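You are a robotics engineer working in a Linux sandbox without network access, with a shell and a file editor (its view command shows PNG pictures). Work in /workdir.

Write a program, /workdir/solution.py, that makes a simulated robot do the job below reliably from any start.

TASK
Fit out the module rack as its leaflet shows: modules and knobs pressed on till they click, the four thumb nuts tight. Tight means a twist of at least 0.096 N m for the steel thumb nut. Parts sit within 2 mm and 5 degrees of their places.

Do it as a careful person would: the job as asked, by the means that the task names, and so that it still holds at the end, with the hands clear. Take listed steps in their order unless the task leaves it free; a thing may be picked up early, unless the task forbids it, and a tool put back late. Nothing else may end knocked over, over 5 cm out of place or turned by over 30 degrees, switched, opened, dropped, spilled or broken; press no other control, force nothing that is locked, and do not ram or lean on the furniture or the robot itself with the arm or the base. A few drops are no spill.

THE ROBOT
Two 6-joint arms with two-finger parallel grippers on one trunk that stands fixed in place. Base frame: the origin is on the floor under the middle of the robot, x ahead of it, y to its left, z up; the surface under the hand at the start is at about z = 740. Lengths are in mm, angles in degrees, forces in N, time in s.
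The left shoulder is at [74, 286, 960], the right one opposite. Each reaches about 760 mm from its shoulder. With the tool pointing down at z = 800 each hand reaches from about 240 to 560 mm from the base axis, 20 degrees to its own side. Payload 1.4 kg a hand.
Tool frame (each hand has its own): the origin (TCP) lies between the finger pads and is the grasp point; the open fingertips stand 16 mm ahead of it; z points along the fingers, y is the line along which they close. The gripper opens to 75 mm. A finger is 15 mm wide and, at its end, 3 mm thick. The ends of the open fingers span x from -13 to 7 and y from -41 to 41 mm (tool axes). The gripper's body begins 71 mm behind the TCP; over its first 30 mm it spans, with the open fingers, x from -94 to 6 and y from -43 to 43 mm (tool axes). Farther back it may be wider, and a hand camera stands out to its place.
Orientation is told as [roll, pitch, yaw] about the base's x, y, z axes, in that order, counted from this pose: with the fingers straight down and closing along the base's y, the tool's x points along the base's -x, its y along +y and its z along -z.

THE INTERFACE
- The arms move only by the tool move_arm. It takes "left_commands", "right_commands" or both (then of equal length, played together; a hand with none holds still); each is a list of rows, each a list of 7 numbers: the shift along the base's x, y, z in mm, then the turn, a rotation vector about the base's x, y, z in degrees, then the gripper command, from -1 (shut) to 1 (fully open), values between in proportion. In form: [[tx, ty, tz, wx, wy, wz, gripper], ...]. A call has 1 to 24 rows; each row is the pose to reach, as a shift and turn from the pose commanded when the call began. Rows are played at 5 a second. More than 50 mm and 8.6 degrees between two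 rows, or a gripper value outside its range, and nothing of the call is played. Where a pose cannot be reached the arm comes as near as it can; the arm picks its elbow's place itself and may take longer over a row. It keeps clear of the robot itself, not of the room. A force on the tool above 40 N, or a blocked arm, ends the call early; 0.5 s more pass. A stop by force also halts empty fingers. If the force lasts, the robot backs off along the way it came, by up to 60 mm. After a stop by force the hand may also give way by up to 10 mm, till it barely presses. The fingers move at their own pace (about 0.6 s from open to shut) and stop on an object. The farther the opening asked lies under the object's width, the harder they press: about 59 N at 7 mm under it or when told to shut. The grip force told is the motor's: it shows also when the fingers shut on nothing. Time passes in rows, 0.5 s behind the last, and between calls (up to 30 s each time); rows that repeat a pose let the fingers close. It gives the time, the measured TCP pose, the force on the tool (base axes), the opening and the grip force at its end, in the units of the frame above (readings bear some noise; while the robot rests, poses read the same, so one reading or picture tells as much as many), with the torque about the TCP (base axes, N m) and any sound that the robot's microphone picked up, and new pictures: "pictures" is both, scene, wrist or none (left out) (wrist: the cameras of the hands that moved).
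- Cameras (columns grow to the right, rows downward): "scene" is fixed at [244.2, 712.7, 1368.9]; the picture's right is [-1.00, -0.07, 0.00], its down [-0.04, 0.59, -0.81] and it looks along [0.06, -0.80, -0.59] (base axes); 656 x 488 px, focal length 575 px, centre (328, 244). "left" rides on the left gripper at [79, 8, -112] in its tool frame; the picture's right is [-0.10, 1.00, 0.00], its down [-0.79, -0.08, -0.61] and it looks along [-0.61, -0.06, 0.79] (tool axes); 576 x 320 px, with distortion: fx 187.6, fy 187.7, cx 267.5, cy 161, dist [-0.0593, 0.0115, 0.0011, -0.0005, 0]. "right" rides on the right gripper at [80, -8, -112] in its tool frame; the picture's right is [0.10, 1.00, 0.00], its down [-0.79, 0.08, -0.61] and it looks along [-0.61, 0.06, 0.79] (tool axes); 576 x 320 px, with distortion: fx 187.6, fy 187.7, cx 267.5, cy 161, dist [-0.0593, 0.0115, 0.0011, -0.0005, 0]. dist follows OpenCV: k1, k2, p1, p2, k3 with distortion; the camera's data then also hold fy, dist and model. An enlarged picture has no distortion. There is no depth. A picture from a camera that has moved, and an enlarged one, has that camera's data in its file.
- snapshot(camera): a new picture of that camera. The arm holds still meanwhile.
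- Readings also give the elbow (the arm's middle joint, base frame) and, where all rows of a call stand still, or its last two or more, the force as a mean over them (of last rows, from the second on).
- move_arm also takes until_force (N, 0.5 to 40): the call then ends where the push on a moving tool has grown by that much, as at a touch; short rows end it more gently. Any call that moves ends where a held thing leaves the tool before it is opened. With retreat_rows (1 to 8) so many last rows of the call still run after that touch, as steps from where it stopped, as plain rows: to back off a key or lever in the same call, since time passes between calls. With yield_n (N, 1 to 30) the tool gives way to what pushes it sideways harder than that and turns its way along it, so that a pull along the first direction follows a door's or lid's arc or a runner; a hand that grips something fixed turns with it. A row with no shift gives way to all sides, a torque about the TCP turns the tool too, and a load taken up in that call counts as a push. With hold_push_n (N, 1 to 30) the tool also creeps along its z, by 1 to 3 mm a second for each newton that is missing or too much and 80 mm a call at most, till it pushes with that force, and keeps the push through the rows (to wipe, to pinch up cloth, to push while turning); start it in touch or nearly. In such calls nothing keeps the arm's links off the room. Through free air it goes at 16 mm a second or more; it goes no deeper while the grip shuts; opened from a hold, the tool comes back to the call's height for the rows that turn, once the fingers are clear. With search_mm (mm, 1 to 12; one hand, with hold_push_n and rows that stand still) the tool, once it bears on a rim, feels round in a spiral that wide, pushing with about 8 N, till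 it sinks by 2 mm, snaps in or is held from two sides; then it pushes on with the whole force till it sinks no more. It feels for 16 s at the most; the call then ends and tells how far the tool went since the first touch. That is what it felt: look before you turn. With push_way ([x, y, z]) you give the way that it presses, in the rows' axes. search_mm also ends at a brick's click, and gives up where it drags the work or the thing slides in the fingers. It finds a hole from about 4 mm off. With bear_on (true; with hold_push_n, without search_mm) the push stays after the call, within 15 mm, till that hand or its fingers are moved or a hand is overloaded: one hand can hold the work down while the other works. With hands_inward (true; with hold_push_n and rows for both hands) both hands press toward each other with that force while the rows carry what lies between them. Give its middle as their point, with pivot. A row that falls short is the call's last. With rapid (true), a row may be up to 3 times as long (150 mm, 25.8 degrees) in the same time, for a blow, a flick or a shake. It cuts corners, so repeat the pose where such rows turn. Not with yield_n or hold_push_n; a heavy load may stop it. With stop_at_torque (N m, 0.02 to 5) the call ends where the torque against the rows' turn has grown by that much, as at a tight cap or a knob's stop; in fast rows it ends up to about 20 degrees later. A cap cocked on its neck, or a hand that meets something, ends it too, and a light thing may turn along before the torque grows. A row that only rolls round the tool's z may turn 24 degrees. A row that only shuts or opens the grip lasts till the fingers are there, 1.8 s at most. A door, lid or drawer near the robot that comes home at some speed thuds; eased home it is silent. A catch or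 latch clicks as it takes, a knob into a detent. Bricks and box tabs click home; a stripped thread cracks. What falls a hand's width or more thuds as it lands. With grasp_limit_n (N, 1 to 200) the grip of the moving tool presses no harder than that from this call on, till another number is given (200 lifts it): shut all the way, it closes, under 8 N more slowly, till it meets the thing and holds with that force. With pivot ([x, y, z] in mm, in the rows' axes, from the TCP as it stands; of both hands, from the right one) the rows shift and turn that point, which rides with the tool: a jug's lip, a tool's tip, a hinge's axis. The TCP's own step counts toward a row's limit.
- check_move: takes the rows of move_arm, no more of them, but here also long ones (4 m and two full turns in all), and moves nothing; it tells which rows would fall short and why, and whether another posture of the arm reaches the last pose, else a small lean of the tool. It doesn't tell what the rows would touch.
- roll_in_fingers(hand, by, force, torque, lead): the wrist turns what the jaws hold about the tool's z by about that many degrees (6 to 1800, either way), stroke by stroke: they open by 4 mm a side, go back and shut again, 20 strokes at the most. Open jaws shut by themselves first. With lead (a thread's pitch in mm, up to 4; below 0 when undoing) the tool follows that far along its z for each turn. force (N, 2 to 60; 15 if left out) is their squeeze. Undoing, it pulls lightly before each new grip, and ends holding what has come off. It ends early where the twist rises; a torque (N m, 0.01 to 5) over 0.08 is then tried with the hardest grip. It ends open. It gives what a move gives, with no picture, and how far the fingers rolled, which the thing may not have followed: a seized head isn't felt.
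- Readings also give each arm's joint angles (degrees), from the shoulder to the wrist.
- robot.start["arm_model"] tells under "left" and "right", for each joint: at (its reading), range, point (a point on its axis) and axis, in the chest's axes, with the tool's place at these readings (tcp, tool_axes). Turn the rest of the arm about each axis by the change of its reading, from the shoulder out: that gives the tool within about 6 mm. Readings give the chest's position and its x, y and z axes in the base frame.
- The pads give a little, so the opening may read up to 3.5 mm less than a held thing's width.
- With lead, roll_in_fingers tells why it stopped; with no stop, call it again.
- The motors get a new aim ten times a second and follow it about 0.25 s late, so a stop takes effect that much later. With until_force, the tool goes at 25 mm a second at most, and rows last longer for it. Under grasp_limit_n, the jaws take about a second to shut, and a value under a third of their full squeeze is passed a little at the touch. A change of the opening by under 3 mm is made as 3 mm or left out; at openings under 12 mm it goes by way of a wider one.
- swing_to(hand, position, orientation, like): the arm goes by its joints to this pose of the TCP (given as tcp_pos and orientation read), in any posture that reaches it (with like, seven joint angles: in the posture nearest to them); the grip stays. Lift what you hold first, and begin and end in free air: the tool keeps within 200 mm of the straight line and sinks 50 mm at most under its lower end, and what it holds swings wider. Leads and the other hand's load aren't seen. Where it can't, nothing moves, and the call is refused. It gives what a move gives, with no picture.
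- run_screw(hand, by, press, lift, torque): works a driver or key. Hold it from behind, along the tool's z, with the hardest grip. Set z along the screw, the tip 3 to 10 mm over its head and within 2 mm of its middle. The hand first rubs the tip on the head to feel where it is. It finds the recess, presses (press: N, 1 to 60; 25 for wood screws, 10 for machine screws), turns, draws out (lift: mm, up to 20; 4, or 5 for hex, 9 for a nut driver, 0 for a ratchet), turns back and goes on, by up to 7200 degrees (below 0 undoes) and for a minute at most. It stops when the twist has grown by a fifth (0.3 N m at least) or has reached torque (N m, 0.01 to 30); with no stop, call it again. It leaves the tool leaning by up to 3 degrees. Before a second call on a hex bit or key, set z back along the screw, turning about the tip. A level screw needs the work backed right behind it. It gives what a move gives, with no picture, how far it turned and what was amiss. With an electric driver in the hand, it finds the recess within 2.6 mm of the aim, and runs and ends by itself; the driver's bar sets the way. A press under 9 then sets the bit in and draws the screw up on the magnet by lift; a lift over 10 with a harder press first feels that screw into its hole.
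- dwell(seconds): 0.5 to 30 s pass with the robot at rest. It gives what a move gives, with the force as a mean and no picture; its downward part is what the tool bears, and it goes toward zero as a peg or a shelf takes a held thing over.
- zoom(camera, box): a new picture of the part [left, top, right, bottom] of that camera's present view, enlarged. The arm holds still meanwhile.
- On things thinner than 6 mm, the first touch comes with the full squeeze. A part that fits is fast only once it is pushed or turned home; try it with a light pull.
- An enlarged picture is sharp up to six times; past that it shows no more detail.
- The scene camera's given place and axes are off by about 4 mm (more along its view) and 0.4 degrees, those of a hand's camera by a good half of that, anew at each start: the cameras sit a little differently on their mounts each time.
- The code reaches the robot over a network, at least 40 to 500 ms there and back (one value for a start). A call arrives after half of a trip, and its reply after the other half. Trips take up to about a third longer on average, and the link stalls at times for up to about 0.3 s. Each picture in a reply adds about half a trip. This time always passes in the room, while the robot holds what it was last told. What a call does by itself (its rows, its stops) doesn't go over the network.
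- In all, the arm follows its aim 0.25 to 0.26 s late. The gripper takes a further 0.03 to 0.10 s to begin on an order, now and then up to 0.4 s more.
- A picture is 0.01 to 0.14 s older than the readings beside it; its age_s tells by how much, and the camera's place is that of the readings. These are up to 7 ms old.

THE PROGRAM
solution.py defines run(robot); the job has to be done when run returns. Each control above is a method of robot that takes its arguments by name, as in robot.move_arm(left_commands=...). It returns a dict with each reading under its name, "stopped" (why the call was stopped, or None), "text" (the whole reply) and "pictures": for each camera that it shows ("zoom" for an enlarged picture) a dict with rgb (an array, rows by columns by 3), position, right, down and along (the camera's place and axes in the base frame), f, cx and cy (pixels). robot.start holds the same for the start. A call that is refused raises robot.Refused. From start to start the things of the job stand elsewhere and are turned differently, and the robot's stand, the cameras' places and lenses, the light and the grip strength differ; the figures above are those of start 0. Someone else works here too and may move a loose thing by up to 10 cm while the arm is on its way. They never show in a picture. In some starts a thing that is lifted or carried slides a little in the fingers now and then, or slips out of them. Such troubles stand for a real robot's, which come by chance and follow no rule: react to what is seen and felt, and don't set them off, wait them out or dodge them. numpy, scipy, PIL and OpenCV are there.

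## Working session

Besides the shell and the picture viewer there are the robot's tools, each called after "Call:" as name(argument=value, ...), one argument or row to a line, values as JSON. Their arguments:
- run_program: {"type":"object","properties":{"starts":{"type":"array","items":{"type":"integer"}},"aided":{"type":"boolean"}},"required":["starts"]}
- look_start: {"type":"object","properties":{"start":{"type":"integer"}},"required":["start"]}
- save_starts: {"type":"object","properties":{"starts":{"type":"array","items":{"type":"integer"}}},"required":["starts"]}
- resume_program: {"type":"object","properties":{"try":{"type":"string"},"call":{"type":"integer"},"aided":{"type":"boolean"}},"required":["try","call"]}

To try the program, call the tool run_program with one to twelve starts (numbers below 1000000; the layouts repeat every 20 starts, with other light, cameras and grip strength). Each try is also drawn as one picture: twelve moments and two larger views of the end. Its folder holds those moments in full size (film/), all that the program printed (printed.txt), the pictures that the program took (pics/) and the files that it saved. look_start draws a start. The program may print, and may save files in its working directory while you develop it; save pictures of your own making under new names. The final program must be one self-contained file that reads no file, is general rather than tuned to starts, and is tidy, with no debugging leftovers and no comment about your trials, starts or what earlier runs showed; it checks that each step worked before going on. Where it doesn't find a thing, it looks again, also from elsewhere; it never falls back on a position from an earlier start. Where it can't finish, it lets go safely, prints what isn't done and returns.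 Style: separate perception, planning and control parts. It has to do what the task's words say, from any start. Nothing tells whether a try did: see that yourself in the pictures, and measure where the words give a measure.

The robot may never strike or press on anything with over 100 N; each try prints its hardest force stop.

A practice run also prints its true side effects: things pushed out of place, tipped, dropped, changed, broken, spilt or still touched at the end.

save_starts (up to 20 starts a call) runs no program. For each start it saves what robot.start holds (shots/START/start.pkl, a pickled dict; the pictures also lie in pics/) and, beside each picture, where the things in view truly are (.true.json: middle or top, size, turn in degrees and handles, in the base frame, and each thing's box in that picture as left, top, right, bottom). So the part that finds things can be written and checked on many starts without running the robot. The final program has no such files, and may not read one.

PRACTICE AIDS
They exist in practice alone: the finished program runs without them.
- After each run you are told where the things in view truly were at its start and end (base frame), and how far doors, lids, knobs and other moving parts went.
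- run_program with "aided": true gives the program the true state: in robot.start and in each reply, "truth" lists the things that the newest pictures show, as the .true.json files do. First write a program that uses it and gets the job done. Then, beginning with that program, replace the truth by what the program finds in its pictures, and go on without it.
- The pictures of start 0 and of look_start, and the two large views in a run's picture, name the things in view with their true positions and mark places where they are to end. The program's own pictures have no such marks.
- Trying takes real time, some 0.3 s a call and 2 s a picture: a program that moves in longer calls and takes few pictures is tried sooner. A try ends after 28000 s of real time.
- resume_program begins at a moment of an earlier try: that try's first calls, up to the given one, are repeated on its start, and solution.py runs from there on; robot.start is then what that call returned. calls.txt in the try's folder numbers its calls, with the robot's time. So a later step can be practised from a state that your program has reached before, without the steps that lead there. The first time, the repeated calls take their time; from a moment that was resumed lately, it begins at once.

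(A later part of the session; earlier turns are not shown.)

```bash
cd /workdir && cat src/p2_view.py src/p3_world.py
```

```text
# ======================================================================================================
# Perception: pictures and edges
# ======================================================================================================

# Hue and its spread in degrees, and the least saturation, of the coloured materials in white light.
HUES = {"red": (1, 9, 0.40), "blue": (216, 20, 0.30), "yellow": (48, 6.5, 0.50), "green": (122, 24, 0.25),
        "brown": (16, 14, 0.20), "wood": (33, 8, 0.25)}
PIXEL_MIDDLE = 0.5


def material_odds(rgb):
    """How well each white-balanced colour suits each material, from 0 to 1; the materials are the last axis."""
    flat = np.ascontiguousarray(rgb, np.float32).reshape(1, -1, 3)
    hue, saturation, value = cv2.cvtColor(np.maximum(flat, 0), cv2.COLOR_RGB2HSV)[0].T
    chroma = saturation * value
    odds = np.ones((len(hue), len(MATERIALS)), np.float32)
    for name, (middle, spread, least) in HUES.items():
        off = (hue - middle + 180) % 360 - 180
        odds[:, MATERIAL[name]] = (np.exp(-0.5 * off ** 2 / (spread ** 2 + (120 / (chroma + 2)) ** 2))
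                                   * np.clip(0.5 + (chroma / (value + 6) - least) / 0.3, 0, 1))
    plain = np.clip(0.5 + (0.27 - chroma / (value + 20)) / 0.25, 0, 1)
    odds[:, MATERIAL["grey"]] = plain
    odds[:, MATERIAL["dark"]] = np.maximum(plain, np.clip(1.5 - value / 40, 0, 1)) * np.clip(2 - value / 90, 0.2, 1)
    return odds.reshape(rgb.shape[:-1] + (len(MATERIALS),))


def white_of(rgb):
    """The colour cast of a picture that shows much of the grey board: its commonest near-neutral colour."""
    colours = cv2.blur(np.asarray(rgb, np.float32), (5, 5))[::4, ::4].reshape(-1, 3)
    colours = colours[(colours.min(1) > 45) & (colours.max(1) < 235)]
    colours /= colours.mean(1, keepdims=True)
    white = np.array([1.04, 1.0, 0.96])
    for width in np.geomspace(0.07, 0.025, 12):
        weight = np.exp(-0.5 * ((colours - white) ** 2).sum(1) / width ** 2)
        white = (weight @ colours + white) / (weight.sum() + 1)
    return white


def camera_pose(data):
    U, _, V = np.linalg.svd(np.array([data["right"], data["down"], data["along"]], float).T)
    return pose(data["position"], U @ V)


def edge_contrast(step, brightness):
    contrast = step / (6 + 0.12 * brightness)
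    return contrast ** 2 / (1 + contrast ** 2)


class Picture:
    """A picture free of distortion and colour cast, and the pose T of its camera (x right, y down, z along)."""

    def __init__(self, data, white):
        self.f, self.centre = float(data["f"]), np.array([data["cx"], data["cy"]], float) - PIXEL_MIDDLE
        image = np.asarray(data["rgb"])
        if data.get("dist") is not None:
            K = np.array([[self.f, 0, self.centre[0]], [0, self.f, self.centre[1]], [0, 0, 1]])
            lens = K.copy()
            lens[1, 1] = data.get("fy", self.f)
            image = cv2.undistort(image, lens, np.asarray(data["dist"], float), None, K)
        self.image = (image / white).astype(np.float32)
        self.T = camera_pose(data)
        self.hand = None                # the gripper's shape and pose when the picture was taken

    @property
    def size(self):
        return np.array(self.image.shape[1::-1])

    @property
    def eye(self):
        return self.T[:3, 3]

    def around(self, point, radius, grain=0.0):
        """The part that shows a ball round a point, shrunk till a pixel spans grain mm; None if it is out of view."""
        pixel, depth = self.project(point)
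        if depth < 40:
            return None
        half = 12 + 1.3 * radius * self.f / depth
        low, high = np.maximum(pixel - half, 0).astype(int), np.minimum(pixel + half, self.size).astype(int)
        scale = min(1.0, depth / (self.f * grain + 1e-9))
        if (scale * (high - low)).min() < 14:
            return None
        part = copy.copy(self)
        part.image = cv2.resize(self.image[low[1]:high[1], low[0]:high[0]], None, fx=scale, fy=scale,
                                interpolation=cv2.INTER_AREA)
        part.f, part.centre = self.f * scale, (self.centre - low + PIXEL_MIDDLE) * scale - PIXEL_MIDDLE
        return part

    def project(self, points):
        """Pixels and depths of points."""
        local = (points - self.eye) @ self.T[:3, :3]
        return self.centre + self.f * local[..., :2] / np.maximum(local[..., 2:], 1e-3), local[..., 2]

    def rays(self, pixels):
        pixels = np.asarray(pixels, float)
        flat = (pixels - self.centre) / self.f
        return unit(np.concatenate([flat, np.ones(pixels.shape[:-1] + (1,))], -1) @ self.T[:3, :3].T)

    def on_level(self, pixels, z):
        rays = self.rays(pixels)
        return self.eye + rays * ((z - self.eye[2]) / np.minimum(rays[..., 2:], -1e-3))

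    def holds(self, pixels, margin=0.0):
        return ((pixels >= margin) & (pixels <= self.size - 1 - margin)).all(-1)

    def at(self, pixels, image=None):
        pixels = np.asarray(pixels, np.float32)
        return cv2.remap(self.image if image is None else image, pixels[..., 0], pixels[..., 1], cv2.INTER_LINEAR,
                         borderMode=cv2.BORDER_REPLICATE)


def cast(origin, rays, solids):
    """Traces unit rays through (shape, pose) pairs: distance, pair's number, solid's number and material."""
    distance = np.full(len(rays), np.inf)
    owner, part, material = np.full(len(rays), -1), np.full(len(rays), -1), np.zeros(len(rays), int)
    for k, (shape, T) in enumerate(solids):
        to_middle = carry(T, shape.middle) - origin
        gap = to_middle @ to_middle - shape.radius ** 2
        near = np.flatnonzero(rays @ to_middle > np.sqrt(gap)) if gap > 0 else np.arange(len(rays))
        if len(near):
            t, solid = shape.hits((origin - T[:3, 3]) @ T[:3, :3], rays[near] @ T[:3, :3])
            closer = t < distance[near]
            near, solid = near[closer], solid[closer]
            distance[near], owner[near], part[near], material[near] = t[closer], k, solid, shape.materials[solid]
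    return distance, owner, part, material


class Edges:
    """Points on those edges of some solids that a picture should show, and where it does show them."""

    CHOICES = 3

    def __init__(self, picture, solids, wanted, pitch=9.0):
        self.picture = picture
        eye, found = picture.eye, []
        for k in wanted:
            shape, T = solids[k]
            span = max(np.linalg.norm(carry(T, shape.middle) - eye), 0.8 * shape.radius)
            spacing = np.clip(pitch * span / picture.f, shape.radius / 40, shape.radius / 5)
            points, tangents, steps = shape.edge_points(carry(inverse(T), eye), spacing)
            found.append((carry(T, points), tangents @ T[:3, :3].T, points + steps, np.full(len(points), k)))
        points, tangents, local, owner = (np.concatenate(column) for column in zip(*found))
        pixels, depth = picture.project(points)
        along = picture.project(points + 0.1 * tangents)[0] - pixels
        keep = picture.holds(pixels, 6) & (depth > 30) & (np.linalg.norm(along, axis=1) * depth > 0.02 * picture.f)
        points, local, owner, pixels, along = points[keep], local[keep], owner[keep], pixels[keep], unit(along[keep])
        normal = np.c_[-along[:, 1], along[:, 0]]
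        probes = pixels + np.array([0, -2, 2, -5, 5])[:, None, None] * normal
        distance, hit, part, material = (a.reshape(5, -1) for a in
                                         cast(eye, picture.rays(probes.reshape(-1, 2)), solids))
        range_ = np.linalg.norm(points - eye, axis=1)
        shown = (distance[0] > range_ - 0.4) & ~((distance[3:] < range_ - 12) & (hit[3:] != owner)).any(0)
        outline = np.abs(np.minimum(distance[1], 5e3) - np.minimum(distance[2], 5e3)) > 4 + 12 * range_ / picture.f
        crease = (material[1] == material[2]) & ~outline & (hit[1] == hit[2])
        shown &= ~(crease & (part[1] != part[2]))
        self.local, self.owner, self.normal, self.range = local[shown], owner[shown], normal[shown], range_[shown]
        self.trust = np.where(material[1] == material[2], np.where(crease, 0.3, 0.6), 1.0)[shown]
        self.before, self.after = material[1][shown], material[2][shown]
        self.darker_first = 1.0 * (self.before == MATERIAL["dark"]) - (self.after == MATERIAL["dark"])
        self.pixels = picture.project(self.points([T for _, T in solids]))[0]
        self.offset = self.strength = np.zeros((len(self.pixels), self.CHOICES))

    def points(self, poses):
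        T = np.asarray(poses)[self.owner]
        return np.einsum("nij,nj->ni", T[:, :3, :3], self.local) + T[:, :3, 3]

    def search(self, reach):
        """Finds the best steps in colour along each normal, judged by the materials that belong on both sides."""
        if len(self.pixels) == 0:
            return self
        widest = int(np.ceil(np.max(reach)))
        across = np.arange(-widest - 4, widest + 5)
        line = self.pixels[:, None] + across[None, :, None] * self.normal[:, None]
        tangent = np.c_[self.normal[:, 1], -self.normal[:, 0]][:, None]
        profile = sum(self.picture.at(line + k * tangent) for k in (-1.5, -0.5, 0.5, 1.5)) / 4
        width, rows = profile.shape[1] - 6, np.arange(len(line))
        one, two, three = (profile[:, 3 + k:3 + k + width] - profile[:, 3 - k:3 - k + width] for k in (1, 2, 3))
        step = np.linalg.norm(0.55 * one + 0.35 * two + 0.1 * three, axis=2)
        near, far = (profile[:, :width] + profile[:, 1:width + 1]) / 2, (profile[:, 5:-1] + profile[:, 6:]) / 2
        suits = ((0.1 + 0.9 * material_odds(near)[rows, :, self.before])
                 * (0.1 + 0.9 * material_odds(far)[rows, :, self.after]))
        suits *= np.where((far - near).sum(2) * self.darker_first[:, None] < 0, 0.3, 1.0)
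        score = (suits * edge_contrast(step, (near + far).mean(2)))[:, 1:-1]
        left, middle, right = step[:, :-2], step[:, 1:-1], step[:, 2:]
        score *= ((middle > left) & (middle >= right) & self.picture.holds(line[:, 4:-4], 2)
                  & (np.abs(across[4:-4]) <= np.reshape(reach, (-1, 1))))
        exact = across[4:-4] + 0.5 * (left - right) / np.minimum(left - 2 * middle + right, -1e-6)
        best = np.argsort(-score, axis=1)[:, :self.CHOICES]
        self.strength = np.take_along_axis(score, best, 1)
        self.offset = np.where(self.strength > 0, np.take_along_axis(exact, best, 1), 0.0)
        return self

    def compare(self, poses, sigma):
        """For each point: its miss of its likeliest edge in pixels, the weight of that match, and the rate at
        which a twist of its solid moves it across the edge."""
        picture, points = self.picture, self.points(poses)
        pixels, depth = picture.project(points)
        slant = -((pixels - picture.centre) * self.normal).sum(1) / picture.f
        rate = (np.c_[self.normal, slant] * (picture.f / np.maximum(depth, 1))[:, None]) @ picture.T[:3, :3].T
        miss = self.offset - ((pixels - self.pixels) * self.normal).sum(1, keepdims=True)
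        odds = self.strength * np.exp(-0.5 * (miss / np.reshape(sigma, (-1, 1))) ** 2)
        total = odds.sum(1)
        arms = points - np.asarray(poses)[self.owner, :3, 3]
        return (odds * miss).sum(1) / (total + 1e-9), total / (total + 0.12), np.c_[rate, np.cross(arms, rate)]

    def noise(self):
        """The error of a point in pixels. Those of one solid err together, so many count for no more than a few."""
        counts = np.bincount(self.owner, self.trust)[self.owner]
        return np.hypot(0.35, 0.12 * self.picture.f / self.range) * np.sqrt((1 + counts / 25) / self.trust)


# ======================================================================================================
# Perception: where the hands and the things truly are
# ======================================================================================================

def spread(shift, turn, about=np.zeros(3)):
    """The covariance of a twist from deviations in mm and degrees, the turn being about a given point."""
    M = lever(-np.asarray(about, float))
    return M @ np.diag(np.r_[np.broadcast_to(shift, 3), np.broadcast_to(turn, 3) * DEG] ** 2) @ M.T


def both_axes(R):
    return np.kron(np.eye(2), R)


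class Thing:
    """A rigid thing. Its pose is kept relative to its parent: another thing, a hand's name, or None for the room."""

    def __init__(self, kind, colour, shape):
        self.kind, self.colour, self.shape = kind, colour, shape
        self.parent, self.local = None, None
        self.slot = None                # its place in the covariance
        self.views = []                 # pictures that show it where it lies

    @property
    def found(self):
        return self.local is not None

    @property
    def loose(self):
        return self.found and self.parent is None

    def __str__(self):
        noun = {"large": "large knob", "small": "small knob", "nut": "thumb nut"}.get(self.kind, self.kind)
        return f"{self.colour} {noun}" if self.colour else noun


class ArmErrors:
    """How a hand's true pose departs from what its motors read."""

    OFFSET, STAND, FLEX, PLAY, SLACK, MOUNT = (slice(k, k + 6) for k in range(0, 36, 6))
    COUNT = 36
    PRIOR = np.r_[np.array([2, 1, 1, 3, 3, 3]) * DEG, 7, 7, 7, np.full(3, 1.5 * DEG),
                  np.array([0, 0.04, 0.06, 0.25, 0.4, 0]) * DEG, np.array([0.1, 0.05, 0.05, 0.1, 0.1, 0.1]) * DEG,
                  np.full(3, 0.6), np.full(3, 0.15 * DEG), np.full(3, 3.0), np.full(3, 0.25 * DEG)]
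    STAND_CENTRE = np.array([400.0, 0.0, 850.0])
    MASSES = np.array([1.2, 1.0, 0.5, 0.4, 0.7])

    def __init__(self, hand):
        self.hand = hand
        self.values = np.zeros(self.COUNT)
        self.values[self.FLEX] = np.array([0, 0.05, 0.1, 0.55, 0.8, 0]) * DEG
        self.values[self.PLAY] = -np.array([0.22, 0.05, 0.05, 0.05, 0.05, 0.05]) * DEG

    def weight_torques(self, q):
        points, axes, T = joint_frames(self.hand, q)
        lumps = np.vstack([(points[1:4] + points[2:5]) / 2, points[4], carry(T, [-40, 0, -90])])
        torques = np.einsum("jlc,jc->jl", np.cross(lumps - points[:, None], -EZ), axes) * self.MASSES * 9.81e-3
        return np.triu(torques, -1).sum(1)

    def bend(self, q, sense):
        return self.values[self.OFFSET] + self.values[self.FLEX] * self.weight_torques(q) + self.values[self.PLAY] * sense

    def stand(self):
        return nudged(pose(self.STAND_CENTRE), self.values[self.STAND]) @ pose(-self.STAND_CENTRE)

    def tool(self, q, sense):
        """The true pose of the tool when the motors read q and last turned in the given senses."""
        return nudged(self.stand() @ forward(self.hand, q + self.bend(q, sense)), self.values[self.SLACK])

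    def rate(self, q, sense):
        """The twist of the tool for a change in each of the values."""
        J = both_axes(self.stand()[:3, :3]) @ jacobian(self.hand, q + self.bend(q, sense))
        return np.hstack([J, lever(self.tool(q, sense)[:3, 3] - self.STAND_CENTRE), J * self.weight_torques(q),
                          J * sense, np.eye(6), np.zeros((6, 6))])

    def rough_joints(self, T):
        """The readings at which the tool has these true poses, to within a degree; for stacks of poses."""
        return joints_for(self.hand, inverse(self.stand()) @ T) - self.values[self.OFFSET]

    def joints(self, T, sense=0.0):
        """The readings at which the tool has this true pose; NaN out of reach."""
        true = joints_for(self.hand, inverse(self.stand()) @ nudged(T, -self.values[self.SLACK]))
        return true - self.bend(true - self.values[self.OFFSET], sense)


class World:
    """One Kalman filter over the errors of both arms and the poses of all things, fed by edges in pictures."""

    def __init__(self, mounts):
        self.mounts = mounts
        self.errors = {hand: ArmErrors(hand) for hand in HANDS}
        self.arm_slot = {hand: slice(k * ArmErrors.COUNT, (k + 1) * ArmErrors.COUNT) for k, hand in enumerate(HANDS)}
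        self.joints, self.sense = {}, {hand: np.zeros(6) for hand in HANDS}
        self.rack, self.board = Thing("rack", None, rack_shape()), Thing("board", None, board_shape())
        self.modules = {colour: Thing("module", colour, module_shape(colour)) for colour in COLOURS}
        self.knobs = [Thing(size, colour, knob_shape(size, colour)) for size in SHAFT_X for colour in COLOURS]
        self.nuts = [Thing("nut", None, nut_shape()) for _ in COLOURS]
        self.parts = [*self.modules.values(), *self.nuts, *self.knobs]
        self.things = [self.rack, self.board, *self.parts]
        for k, thing in enumerate(self.things):
            thing.slot = slice(2 * ArmErrors.COUNT + 6 * k, 2 * ArmErrors.COUNT + 6 * k + 6)
        self.P = np.diag(np.r_[ArmErrors.PRIOR, ArmErrors.PRIOR, np.zeros(6 * len(self.things))] ** 2)

    def pose(self, item):
        """The true pose of a thing or of a hand's tool."""
        if item is None:
            return np.eye(4)
        if item in HANDS:
            return self.errors[item].tool(self.joints[item], self.sense[item])
        return self.pose(item.parent) @ item.local

    def camera(self, hand):
        return self.pose(hand) @ self.mount(hand)

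    def mount(self, hand):
        return nudged(self.mounts[hand], self.errors[hand].values[ArmErrors.MOUNT])

    def solids(self, but=()):
        return [(thing.shape, self.pose(thing)) for thing in self.things if thing.found and thing not in but]

    def rate(self, item):
        """The twist of a thing or a tool, in the room's axes, for a change in each of the filter's values."""
        rate = np.zeros((6, len(self.P)))
        if item in HANDS:
            rate[:, self.arm_slot[item]] = self.errors[item].rate(self.joints[item], self.sense[item])
        elif item is not None:
            R = self.pose(item.parent)[:3, :3]
            rate = lever(R @ item.local[:3, 3]) @ self.rate(item.parent)
            rate[:, item.slot] = both_axes(R)
        return rate

    def camera_rate(self, hand):
        R = self.pose(hand)[:3, :3]
        rate = lever(R @ self.mount(hand)[:3, 3]) @ self.rate(hand)
        rate[:, self.arm_slot[hand]][:, ArmErrors.MOUNT] = both_axes(R)
        return rate

    def put(self, thing, local, covariance, parent=None):
        """Starts the estimate of a thing afresh."""
        thing.parent, thing.local = parent, local
        self.P[thing.slot, :] = self.P[:, thing.slot] = 0
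        self.P[thing.slot, thing.slot] = covariance

    def loosen(self, thing, covariance):
        self.P[thing.slot, thing.slot] += covariance

    def anchor(self, thing):
        """Takes a thing's pose as exact, so that the frame of all estimates stops drifting."""
        shared = self.P[:, thing.slot]
        self.P = self.P - shared @ np.linalg.solve(shared[thing.slot], shared.T)

    def floor(self, point):
        """The height of the board or the table under a point."""
        over = np.abs(carry(inverse(self.pose(self.board)), point)[..., :2]) < BOARD_HALF
        return np.where(over.all(-1), BOARD_Z, TABLE_Z)

    def arm_moved(self, hand, q):
        """Notes a new reading. What the error model misses at one posture is forgotten on the way to the next."""
        step = q - self.joints.get(hand, q)
        self.joints[hand] = q
        self.sense[hand] = np.clip(self.sense[hand] + step / (0.1 * DEG), -1, 1)
        kept = np.exp(-np.linalg.norm(step) / (40 * DEG))
        rows = np.arange(len(self.P))[self.arm_slot[hand]][ArmErrors.SLACK]
        self.errors[hand].values[ArmErrors.SLACK] *= kept
        self.P[rows, :] *= kept
        self.P[:, rows] *= kept
        self.P[rows, rows] += (1 - kept ** 2) * ArmErrors.PRIOR[ArmErrors.SLACK] ** 2

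    def apply(self, step):
        for hand in HANDS:
            self.errors[hand].values = self.errors[hand].values + step[self.arm_slot[hand]]
        for thing in self.things:
            if thing.found:
                thing.local = nudged(thing.local, step[thing.slot])

    def state(self):
        return [errors.values for errors in self.errors.values()], [thing.local for thing in self.things]

    def restore(self, state):
        for errors, values in zip(self.errors.values(), state[0]):
            errors.values = values
        for thing, local in zip(self.things, state[1]):
            thing.local = local

    def seen_at(self, hand, thing, seen, covariance):
        """Takes in that a thing was seen at this pose in the axes of a hand's camera."""
        total = np.zeros(len(self.P))
        for _ in range(4):
            T, camera = self.pose(thing), self.camera(hand)
            G = self.rate(thing) - lever(T[:3, 3] - camera[:3, 3]) @ self.camera_rate(hand)
            gain = self.P @ G.T @ np.linalg.inv(G @ self.P @ G.T + covariance)
            step = gain @ (twist_to(T, camera @ seen) + G @ total) - total
            self.apply(step)
            total += step
        self.P -= gain @ G @ self.P

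    def observe(self, picture, hand, opening):
        """Refines all estimates by a picture of a hand's camera. Returns how well each thing in view matched."""
        things, before = [thing for thing in self.things if thing.found], self.state()
        gripper = hand_shape(opening)
        P, scores = self.fit_edges(picture, hand, gripper, things, things)
        sound = [thing for thing in things if scores.get(thing, 1) > POOR_MATCH]
        if len(sound) < len(things):
            self.restore(before)
            P = self.fit_edges(picture, hand, gripper, things, sound)[0]
        self.P = (P + P.T) / 2
        picture.T, picture.hand = self.camera(hand), (gripper, self.pose(hand))
        return scores

    def fit_edges(self, picture, hand, gripper, things, trusted):
        items, shapes = things + [hand], [thing.shape for thing in things] + [gripper]
        wanted = [k for k, item in enumerate(items) if item in trusted or item == hand]
        total, identity = np.zeros(len(self.P)), np.eye(len(self.P))

        def poses():
            picture.T = self.camera(hand)
            return [self.pose(item) for item in items]

        for first in (True, False):
            now, camera_rate = poses(), self.camera_rate(hand)
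            edges = Edges(picture, list(zip(shapes, now)), wanted)
            G = np.array([self.rate(item) - lever(T[:3, 3] - picture.eye) @ camera_rate for item, T in zip(items, now)])
            rows = np.einsum("ni,nij->nj", edges.compare(now, 1.0)[2], G[edges.owner])
            doubt = np.sqrt(np.maximum(((rows @ self.P) * rows).sum(1), 0))
            reach = np.clip(3 * doubt + 3, 3, 16 if first else 4)
            edges.search(reach)
            noise = edges.noise()
            for share in np.linspace(1, 0, 7 if first else 3):
                sigma = 0.9 * (reach / 2) ** share
                miss, weight, _ = edges.compare(poses(), sigma)
                weight = weight / (noise * sigma / 0.9) ** 2
                gain = np.linalg.solve(identity + self.P @ (rows.T @ (rows * weight[:, None])), identity)
                step = gain @ (self.P @ (rows.T @ (weight * miss)) - total)
                self.apply(step)
                total += step
        weight = edges.compare(poses(), 1.0)[1]
        matched, due = (np.bincount(edges.owner, w, len(items)) for w in (weight * edges.trust, edges.trust))
        return gain @ self.P, {thing: matched[k] / due[k] for k, thing in enumerate(things) if due[k] >= 8}


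POOR_MATCH = 0.3
```

```bash
cd /workdir && cat src/p4_find.py src/p5_terrain.py
```

```text
# ======================================================================================================
# Perception: finding and recognising things
# ======================================================================================================

class Cues:
    """Maps of how well each pixel of a picture suits an edge in each of eight directions, and each material."""

    def __init__(self, picture):
        self.picture, image = picture, picture.image
        gx, gy = (cv2.Sobel(image, cv2.CV_32F, *order, scale=0.25) for order in ((1, 0), (0, 1)))
        xx, xy, yy = (gx * gx).sum(2), (gx * gy).sum(2), (gy * gy).sum(2)
        steps = np.sqrt(np.abs(np.dstack([c * c * xx + 2 * c * s * xy + s * s * yy for c, s in
                                          ((np.cos(a), np.sin(a)) for a in np.arange(8) * np.pi / 8)])))
        along = (steps / (steps.max(2, keepdims=True) + 1e-6)) ** 4
        self.edge = cv2.GaussianBlur(along * edge_contrast(steps, image.mean(2, keepdims=True)), (0, 0), 0.7)
        self.odds = 0.1 + 0.9 * material_odds(image)

    def votes(self, shape, T, others, shifts):
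        """The support for a shape at each of some shifts from a pose, and the most that it could have."""
        picture = self.picture
        edges = Edges(picture, [(shape, T), picture.hand, *others], [0], pitch=4)
        pixels = picture.project(edges.points([T]) + shifts[:, None])[0]
        heading = np.round(np.arctan2(edges.normal[:, 1], edges.normal[:, 0]) * 8 / np.pi).astype(int) % 8
        support = picture.holds(pixels) * edges.trust
        for side, cue, channel in ((0, self.edge, heading), (-2, self.odds, edges.before), (2, self.odds, edges.after)):
            spot = np.clip(np.round(pixels + side * edges.normal).astype(int), 0, picture.size - 1)
            support = support * cue[spot[..., 1], spot[..., 0], channel]
        return support.sum(1), edges.trust.sum()


def level_shifts(span, step):
    steps = np.arange(-np.ceil(span / step), np.ceil(span / step) + 1) * step
    return np.array([(x, y, 0.0) for x in steps for y in steps])


def best_guesses(shape, poses, others, pictures, span, count):
    """Slides a shape from each of some poses over the level; returns the poses that the pictures support best."""
    grain = np.clip(shape.radius / 18, 0.9, 4.5)
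    middles = np.array([carry(T, shape.middle) for T in poses])
    extent = np.linalg.norm(middles - middles.mean(0), axis=1).max() + shape.radius + 1.4 * span
    parts = [picture.around(middles.mean(0), extent, grain) for picture in pictures]
    cues, shifts, guesses = [Cues(part) for part in parts if part], level_shifts(span, 1.3 * grain), []
    for T in poses if cues else []:
        support, due = (sum(column) for column in zip(*(cue.votes(shape, T, others, shifts) for cue in cues)))
        guesses.append((support.max() / (due + 15), shifted(T, shifts[support.argmax()])))
    return [T for _, T in sorted(guesses, key=lambda guess: -guess[0])[:count]]


class Fit:
    """A shape's pose, refined from a guess by its edges in some pictures, and how well these match."""

    def __init__(self, shape, guess, prior, others, pictures):
        self.shape, self.T, stiffness = shape, guess, np.linalg.inv(prior)
        slop = np.clip(shape.radius / 7, 2.5, 10)
        for reach_mm in (slop, slop / 2.5):
            middle, views = carry(self.T, shape.middle), []
            for picture in pictures:
                part = picture.around(middle, shape.radius + reach_mm, max(0.25, reach_mm / 8))
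                if part:
                    reach = max(3, reach_mm * part.f / np.linalg.norm(middle - part.eye))
                    edges = Edges(part, [(shape, self.T), part.hand, *others], [0], pitch=6).search(reach)
                    views += [(edges, reach, edges.noise())] if len(edges.pixels) else []
            H = stiffness
            for share in np.linspace(1, 0, 5):
                H, pull = stiffness, stiffness @ twist_to(self.T, guess)
                for edges, reach, noise in views:
                    sigma = 0.9 * (reach / 2) ** share
                    miss, weight, rate = edges.compare([self.T], sigma)
                    weight = weight / (noise * sigma / 0.9) ** 2
                    H, pull = H + rate.T @ (rate * weight[:, None]), pull + rate.T @ (weight * miss)
                self.T = nudged(self.T, np.linalg.solve(H, pull))
        self.covariance = np.linalg.inv(H)
        matched = sum(edges.compare([self.T], 0.9)[1] @ edges.trust for edges, _, _ in views)
        self.score = matched / (8 + sum(edges.trust.sum() for edges, _, _ in views))


def find_rack(world, picture):
    """The best fit of the rack in a picture whose camera may be several degrees off."""
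    shape = world.rack.shape
    poses = [pose((x, y, BOARD_Z), rots(2, yaw * DEG)) for x in range(360, 700, 90) for y in range(-225, 230, 90)
             for yaw in range(-18, 19, 6)]
    guesses = best_guesses(shape, poses, [], [picture], 45, 6)
    return max((Fit(shape, T, spread(20, 5), [], [picture]) for T in guesses), key=lambda fit: fit.score, default=None)


LYING_MODULE = 88 * DEG
SEARCH_AREA = np.array([[-262.0, -365.0], [160.0, 385.0]])        # where parts can lie, in the rack's frame


def resting(shape, R, middle, floor):
    """The pose of a shape that is turned by R and rests on a level, with its middle over a point."""
    return pose((*(middle - R @ shape.middle)[:2], floor - (shape.skin @ R[2]).min()), R)


def likely_poses(world, thing, place):
    """The poses in which a thing may rest at a place, by kind of rest, each kind with its spread."""
    floors = np.unique(world.floor(place + level_shifts(12, 12)))

    def poses(turns, yaws):
        return [resting(thing.shape, rots(2, yaw) @ R, place, floor) for floor in levels for R in turns
                for yaw in np.linspace(0, 2 * np.pi, yaws, endpoint=False)]

    if thing.kind == "module":
        levels = [BOARD_Z]
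        return [(poses([np.eye(3)], 36), spread((8, 8, 0.3), (0.3, 0.3, 8))),
                (poses(rots(0, [LYING_MODULE, -LYING_MODULE]), 36), spread((8, 8, 1.5), (2, 2, 8), 30 * EZ))]
    levels, flat = floors, spread((3, 3, 0.3), (0.5, 0.5, 15))
    kinds = [(poses([np.eye(3)], 1), flat), (poses([rots(0, np.pi)], 1), flat), (poses([rots(0, np.pi / 2)], 16), flat)]
    if len(floors) > 1:
        levels = [TABLE_Z]
        kinds.append((poses(rots(0, np.array([35, 145]) * DEG), 4), spread((3, 3, 1.5), 8)))
    return kinds


def best_views(pictures, place, others, count):
    """The pictures that show a place best, from directions as different as there are."""
    rated = []
    for picture in pictures:
        pixel, depth = picture.project(place)
        ray = place - picture.eye
        hidden = cast(picture.eye, unit(ray + level_shifts(5, 5)), [picture.hand, *others])[0] < np.linalg.norm(ray) - 25
        if depth > 0 and picture.holds(pixel, 10) and hidden.mean() < 0.5:
            rated.append([min(picture.f / depth, 2.5) * (1 - hidden.mean()), picture, ray])
    chosen = []
    while rated and len(chosen) < count:
        _, picture, ray = rated.pop(int(np.argmax([entry[0] for entry in rated])))
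        chosen.append(picture)
        for entry in rated:
            entry[0] *= min(1.0, 0.4 + angle_between(ray, entry[2]))
    return chosen


def same_rest(thing, A, B):
    """Whether two poses of a thing are about the same; a round thing may be spun about its axis."""
    turn = np.linalg.norm(twist_to(A, B)[3:]) if thing.kind == "module" else angle_between(A[:3, 2], B[:3, 2])
    return turn < 25 * DEG and np.linalg.norm(carry(A, thing.shape.middle) - carry(B, thing.shape.middle)) < 12


class Verdict:
    """Which of some things lies at a place, and how: the best fit, and its lead over any other answer."""

    def __init__(self, world, things, place, pictures, span):
        others, fits = world.solids(but=things), []
        self.views = best_views(pictures, place, others, 3)
        for thing in things if self.views else []:
            for poses, prior in likely_poses(world, thing, place):
                guesses = best_guesses(thing.shape, poses, others, self.views, span, min(4, len(poses)))
                fits += [(Fit(thing.shape, T, prior, others, self.views), thing) for T in guesses]
        fits.sort(key=lambda entry: -entry[0].score)
        self.score = self.lead = 0.0
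        if fits:
            self.fit, self.thing = fits[0]
            rivals = [fit.score for fit, thing in fits if thing is not self.thing or not same_rest(thing, fit.T, self.fit.T)]
            self.score = self.fit.score
            self.lead = self.score - max(rivals, default=0.0)


def unexplained(world, picture):
    """For each pixel: the point that it shows a little over the floor, and whether no known thing is in the way."""
    step = 3
    pixels = np.stack(np.meshgrid(*(np.arange(1, n + 2, step) for n in picture.size)), -1)
    solids = [(world.board.shape, world.pose(world.board)), picture.hand, (STAND, np.eye(4)), *world.solids([world.board])]
    _, owner, _, material = cast(picture.eye, picture.rays(pixels.reshape(-1, 2)), solids)
    taken = ((owner > 0) | ((owner == 0) & (material == MATERIAL["any"]))).reshape(pixels.shape[:2]).astype(np.uint8)
    taken = cv2.dilate(np.kron(taken, np.ones((step, step), np.uint8)), np.ones((5, 5), np.uint8))
    width, height = picture.size
    points = picture.on_level(np.stack(np.meshgrid(np.arange(width), np.arange(height)), -1), BOARD_Z + 5)
    in_rack = carry(inverse(world.pose(world.rack)), points)[..., :2]
    return points, (taken[:height, :width] == 0) & ((in_rack > SEARCH_AREA[0]) & (in_rack < SEARCH_AREA[1])).all(-1)


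def pixel_areas(points):
    return np.linalg.norm(np.cross(np.gradient(points, axis=0), np.gradient(points, axis=1)), axis=2)


def module_spots(world, picture, colour):
    """The middles of large patches of a colour, each with its area."""
    points, free = unexplained(world, picture)
    patch = free & (material_odds(cv2.blur(picture.image, (3, 3)))[..., MATERIAL[colour]] > 0.6)
    count, labels = cv2.connectedComponents(patch.astype(np.uint8))
    areas = np.bincount(labels.ravel(), pixel_areas(points).ravel(), count)
    return [(areas[k], picture.on_level(np.argwhere(labels == k).mean(0)[::-1], BOARD_Z + 30))
            for k in range(1, count) if areas[k] > 1500]


def small_spots(world, picture):
    """Small patches that stand out from the floor round them: strength, place, and the colours that they have."""
    points, free = unexplained(world, picture)
    if not free.any():
        return []
    areas = pixel_areas(points)
    grain = np.sqrt(np.median(areas[free]))
    image = cv2.GaussianBlur(picture.image, (0, 0), 0.8)
    floor = cv2.medianBlur(np.clip(image, 0, 255).astype(np.uint8), 2 * int(np.clip(22 / grain, 8, 45)) + 1)
    odd = np.minimum(np.abs(np.log((image + 10) / (floor + 10.0))).max(2), 0.5) * free
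    odd = cv2.GaussianBlur(odd.astype(np.float32), (0, 0), 4.5 / grain)
    peaks = (odd >= cv2.dilate(odd, np.ones((2 * int(9 / grain) + 1,) * 2, np.uint8))) & (odd > 0.09) & free
    odds, spots = material_odds(image), []
    for row, column in np.argwhere(peaks):
        near = free & (np.abs(points - points[row, column]).max(2) < 14)
        colours = [colour for colour in COLOURS if areas[near] @ (odds[near, MATERIAL[colour]] > 0.55) > 35]
        floor_z = world.floor(points[row, column])
        spots.append((odd[row, column], picture.on_level([column, row], floor_z + 7), colours))
    return spots


# ======================================================================================================
# Planning: free room, ways and viewpoints
# ======================================================================================================

def stand_shape():
    """The robot's platform and the feet of its arms, in the base frame."""
    shape = Shape().box((0, 166), (-436, 436), (TABLE_Z, 858), "dark")
    for hand in HANDS:
        shape.cylinder(*arm_base(hand)[:2], 62, (TABLE_Z, 1020), "dark")
    return shape.done()


def bench_shape():
    """Room left to the other things on the bench, in the rack's frame: leaflets, shirts, and boxes."""
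    shape = Shape().block((150, 450, -700, 300, -10), (310, 450, -700, 300, 270), "any")
    shape.box((-240, 160), (-700, -355), (-10, 45), "any")
    return shape.box((-240, 450), (355, 700), (-10, 90), "any").done()


STAND, BENCH = stand_shape(), bench_shape()
FINGER_POINTS = np.vstack([finger_blocks(Shape(), 0, [1], slice(3, 6)).done().surface(4.0),
                           finger_blocks(Shape(), 0, [1], slice(0, 4)).done().surface(7.0)])
BODY_POINTS = np.vstack([Shape().box((-98, 10), (-47, 47), (-95, -67), "dark").done().surface(12.0),
                         Shape().cylinder(-44, 0, 34, (-200, -100), "dark").done().surface(25.0),
                         Shape().box((-10, 70), (-10, 14), (-130, -112), "dark").done().surface(12.0)])
CAMERA_POINTS = Shape().box((-14, 14), (-14, 14), (-25, 3), "dark").done().surface(9.0)


def hand_points(mount, opening):
    """Points on the outside of a hand, in its tool frame; the body and the camera are given some reserve."""
    finger = FINGER_POINTS + opening / 2 * EY
    return np.vstack([finger, finger * [1, -1, 1], BODY_POINTS, carry(mount, CAMERA_POINTS)])


def carry_all(poses, points):
    return points @ poses[:, :3, :3].transpose(0, 2, 1) + poses[:, None, :3, 3]


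def poses_of(points, axes):
    poses = np.tile(np.eye(4), (len(axes), 1, 1))
    poses[:, :3, :3], poses[:, :3, 3] = axes, points
    return poses


class Terrain:
    """A map of heights. What lies above it can be reached from straight overhead."""

    CELL, CORNER, CELLS = 2.0, np.array([0.0, -700.0]), np.array([500, 700])
    MARGINS = (1.0, 2.5, 4.5, 7.0, 10.0)

    def __init__(self, solids):
        self.height = np.full(self.CELLS, TABLE_Z, np.float32)
        for shape, T in solids:
            outline = carry(T, shape.skin)
            low, high = self.cells(outline.min(0) - self.CELL), self.cells(outline.max(0) + self.CELL)
            i, j = np.mgrid[low[0]:high[0] + 1, low[1]:high[1] + 1].reshape(2, -1)
            sky = carry(T, shape.middle) + 1e6 * EZ
            rays = unit(np.c_[self.CORNER + (np.c_[i, j] + 0.5) * self.CELL, np.full(len(i), BOARD_Z)] - sky)
            top = sky[2] + rays[:, 2] * shape.hits(carry(inverse(T), sky), rays @ T[:3, :3])[0]
            self.height[i, j] = np.maximum(self.height[i, j], top)
        self.grown = []
        for margin in self.MARGINS:
            offsets = np.arange(-5, 6) * self.CELL
            disc = np.hypot(offsets, offsets[:, None]) <= margin + self.CELL / 2
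            self.grown.append(cv2.dilate(self.height, disc.astype(np.uint8)))

    def cells(self, points):
        index = np.clip(((points[..., :2] - self.CORNER) / self.CELL).astype(int), 0, self.CELLS - 1)
        return index[..., 0], index[..., 1]

    def at(self, points):
        return self.height[self.cells(points)]

    def room(self, poses, points):
        """For each pose of a body given by points: the widest margin that it keeps sideways, 0 if it collides."""
        room = np.zeros(len(poses))
        for first in range(0, len(poses), 400):
            placed = carry_all(poses[first:first + 400], points)
            (i, j), z = self.cells(placed), placed[..., 2]
            free = np.arange(len(placed))
            for margin, grown in zip(self.MARGINS, self.grown):
                free = free[(grown[i[free], j[free]] < z[free]).all(1)]
                room[first + free] = margin
        return room

    def lift_needed(self, poses, points):
        """How far each pose lies too low to keep the widest margin."""
        placed = carry_all(poses, points)
        return (self.grown[-1][self.cells(placed)] - placed[..., 2]).max(1)

    def in_sight(self, eyes, targets):
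        """Which targets are seen from which eyes."""
        rays = eyes[:, None] - targets
        rays /= np.maximum(rays[..., 2:], 1.0)
        clear = np.ones(rays.shape[:2], bool)
        for rise in (14, 24, 36, 48, 58, 68, 110):
            points = targets + rise * rays
            clear &= self.at(points) < points[..., 2]
        return clear


def terrain_of(world, but=(), extra=()):
    held = [thing for thing in world.things if thing.parent in HANDS]
    solids = [(STAND, np.eye(4)), *world.solids([*but, *held]), *extra]
    return Terrain(solids + ([(BENCH, world.pose(world.rack))] if world.rack.found else []))


HIGH_POSTURE = np.array([10, -5, 72]) * DEG


def joint_steps(hand, waypoints):
    """Cuts a way through joint space into steps that each fit in one row."""
    path = []
    for a, b in zip(waypoints, waypoints[1:]):
        twists = np.array([jacobian(hand, a + share * (b - a)) @ (b - a) for share in (0, 0.5, 1)])
        count = max(np.linalg.norm(twists[:, :3], axis=1).max() / 32,
                    np.linalg.norm(twists[:, 3:], axis=1).max() / (6 * DEG))
        path += list(np.linspace(a, b, int(np.ceil(count)) + 1)[1:])
    return path


def plan_way(errors, terrain, start, goal, points):
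    """Readings that lead from start to goal, raising the hand on the way as far as it has to."""
    ways = []
    for share in (0, 0.15, 0.3, 0.5, 0.75, 1):
        a, b = start.copy(), goal.copy()
        for q in (a, b):
            q[1:4] += share * (HIGH_POSTURE - q[1:4])
        path = joint_steps(errors.hand, [start, a, b, goal])
        knots = np.array([start, *path])
        samples = np.vstack([knots, (knots[1:] + knots[:-1]) / 2])
        low = terrain.lift_needed(np.array([errors.tool(q, 0.0) for q in samples]), points)
        ways.append((np.maximum(low + 8 - max(0, low[0] + 8, low[len(path)] + 8), 0).sum(), path))
        if ways[-1][0] == 0:
            break
    return min(ways, key=lambda way: way[0])[1]


SURVEY_WINDOW = np.array([[-0.74, -0.84], [0.74, -0.03]])      # what a survey picture covers, in tangents of angles
CLOSE_WINDOW = np.array([[-0.9, -0.7], [0.9, -0.15]])          # where a thing may lie for a close look


class Viewpoints:
    """A random choice of poses that a hand can take, with its camera in a box."""

    def __init__(self, world, terrain, hand, low, high, count, rng):
        eyes, mount = rng.uniform(low, high, (count, 3)), world.mount(hand)
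        heading = np.arctan2(*(eyes - arm_base(hand))[:, 1::-1].T)
        axes = tool_axes(heading + rng.uniform(-105, 105, count) * DEG, rng.uniform(-35, 35, count) * DEG)
        poses = poses_of(eyes - axes @ mount[:3, 3], axes)
        poses = poses[joint_room(world.errors[hand].rough_joints(poses)) > 3 * DEG]
        self.poses = poses[terrain.lift_needed(poses, hand_points(mount, 40)[::3]) < -20]
        self.hand, self.terrain, self.cameras = hand, terrain, self.poses @ mount
        self.eyes = self.cameras[:, :3, 3]

    def worth(self, targets, window):
        """How well each pose shows each target, from 0 to 1: near, steep and unhidden is best."""
        local = (targets - self.eyes[:, None]) @ self.cameras[:, :3, :3]
        flat = local[..., :2] / np.maximum(local[..., 2:], 1.0)
        inside = ((flat > window[0]) & (flat < window[1])).all(-1)
        range_ = np.linalg.norm(local, axis=-1)
        steep = np.clip((self.eyes[:, None, 2] - targets[:, 2]) / range_ / 0.6, 0, 1) ** 2
        return inside * self.terrain.in_sight(self.eyes, targets) * steep / (1 + (range_ / 330) ** 4)
```

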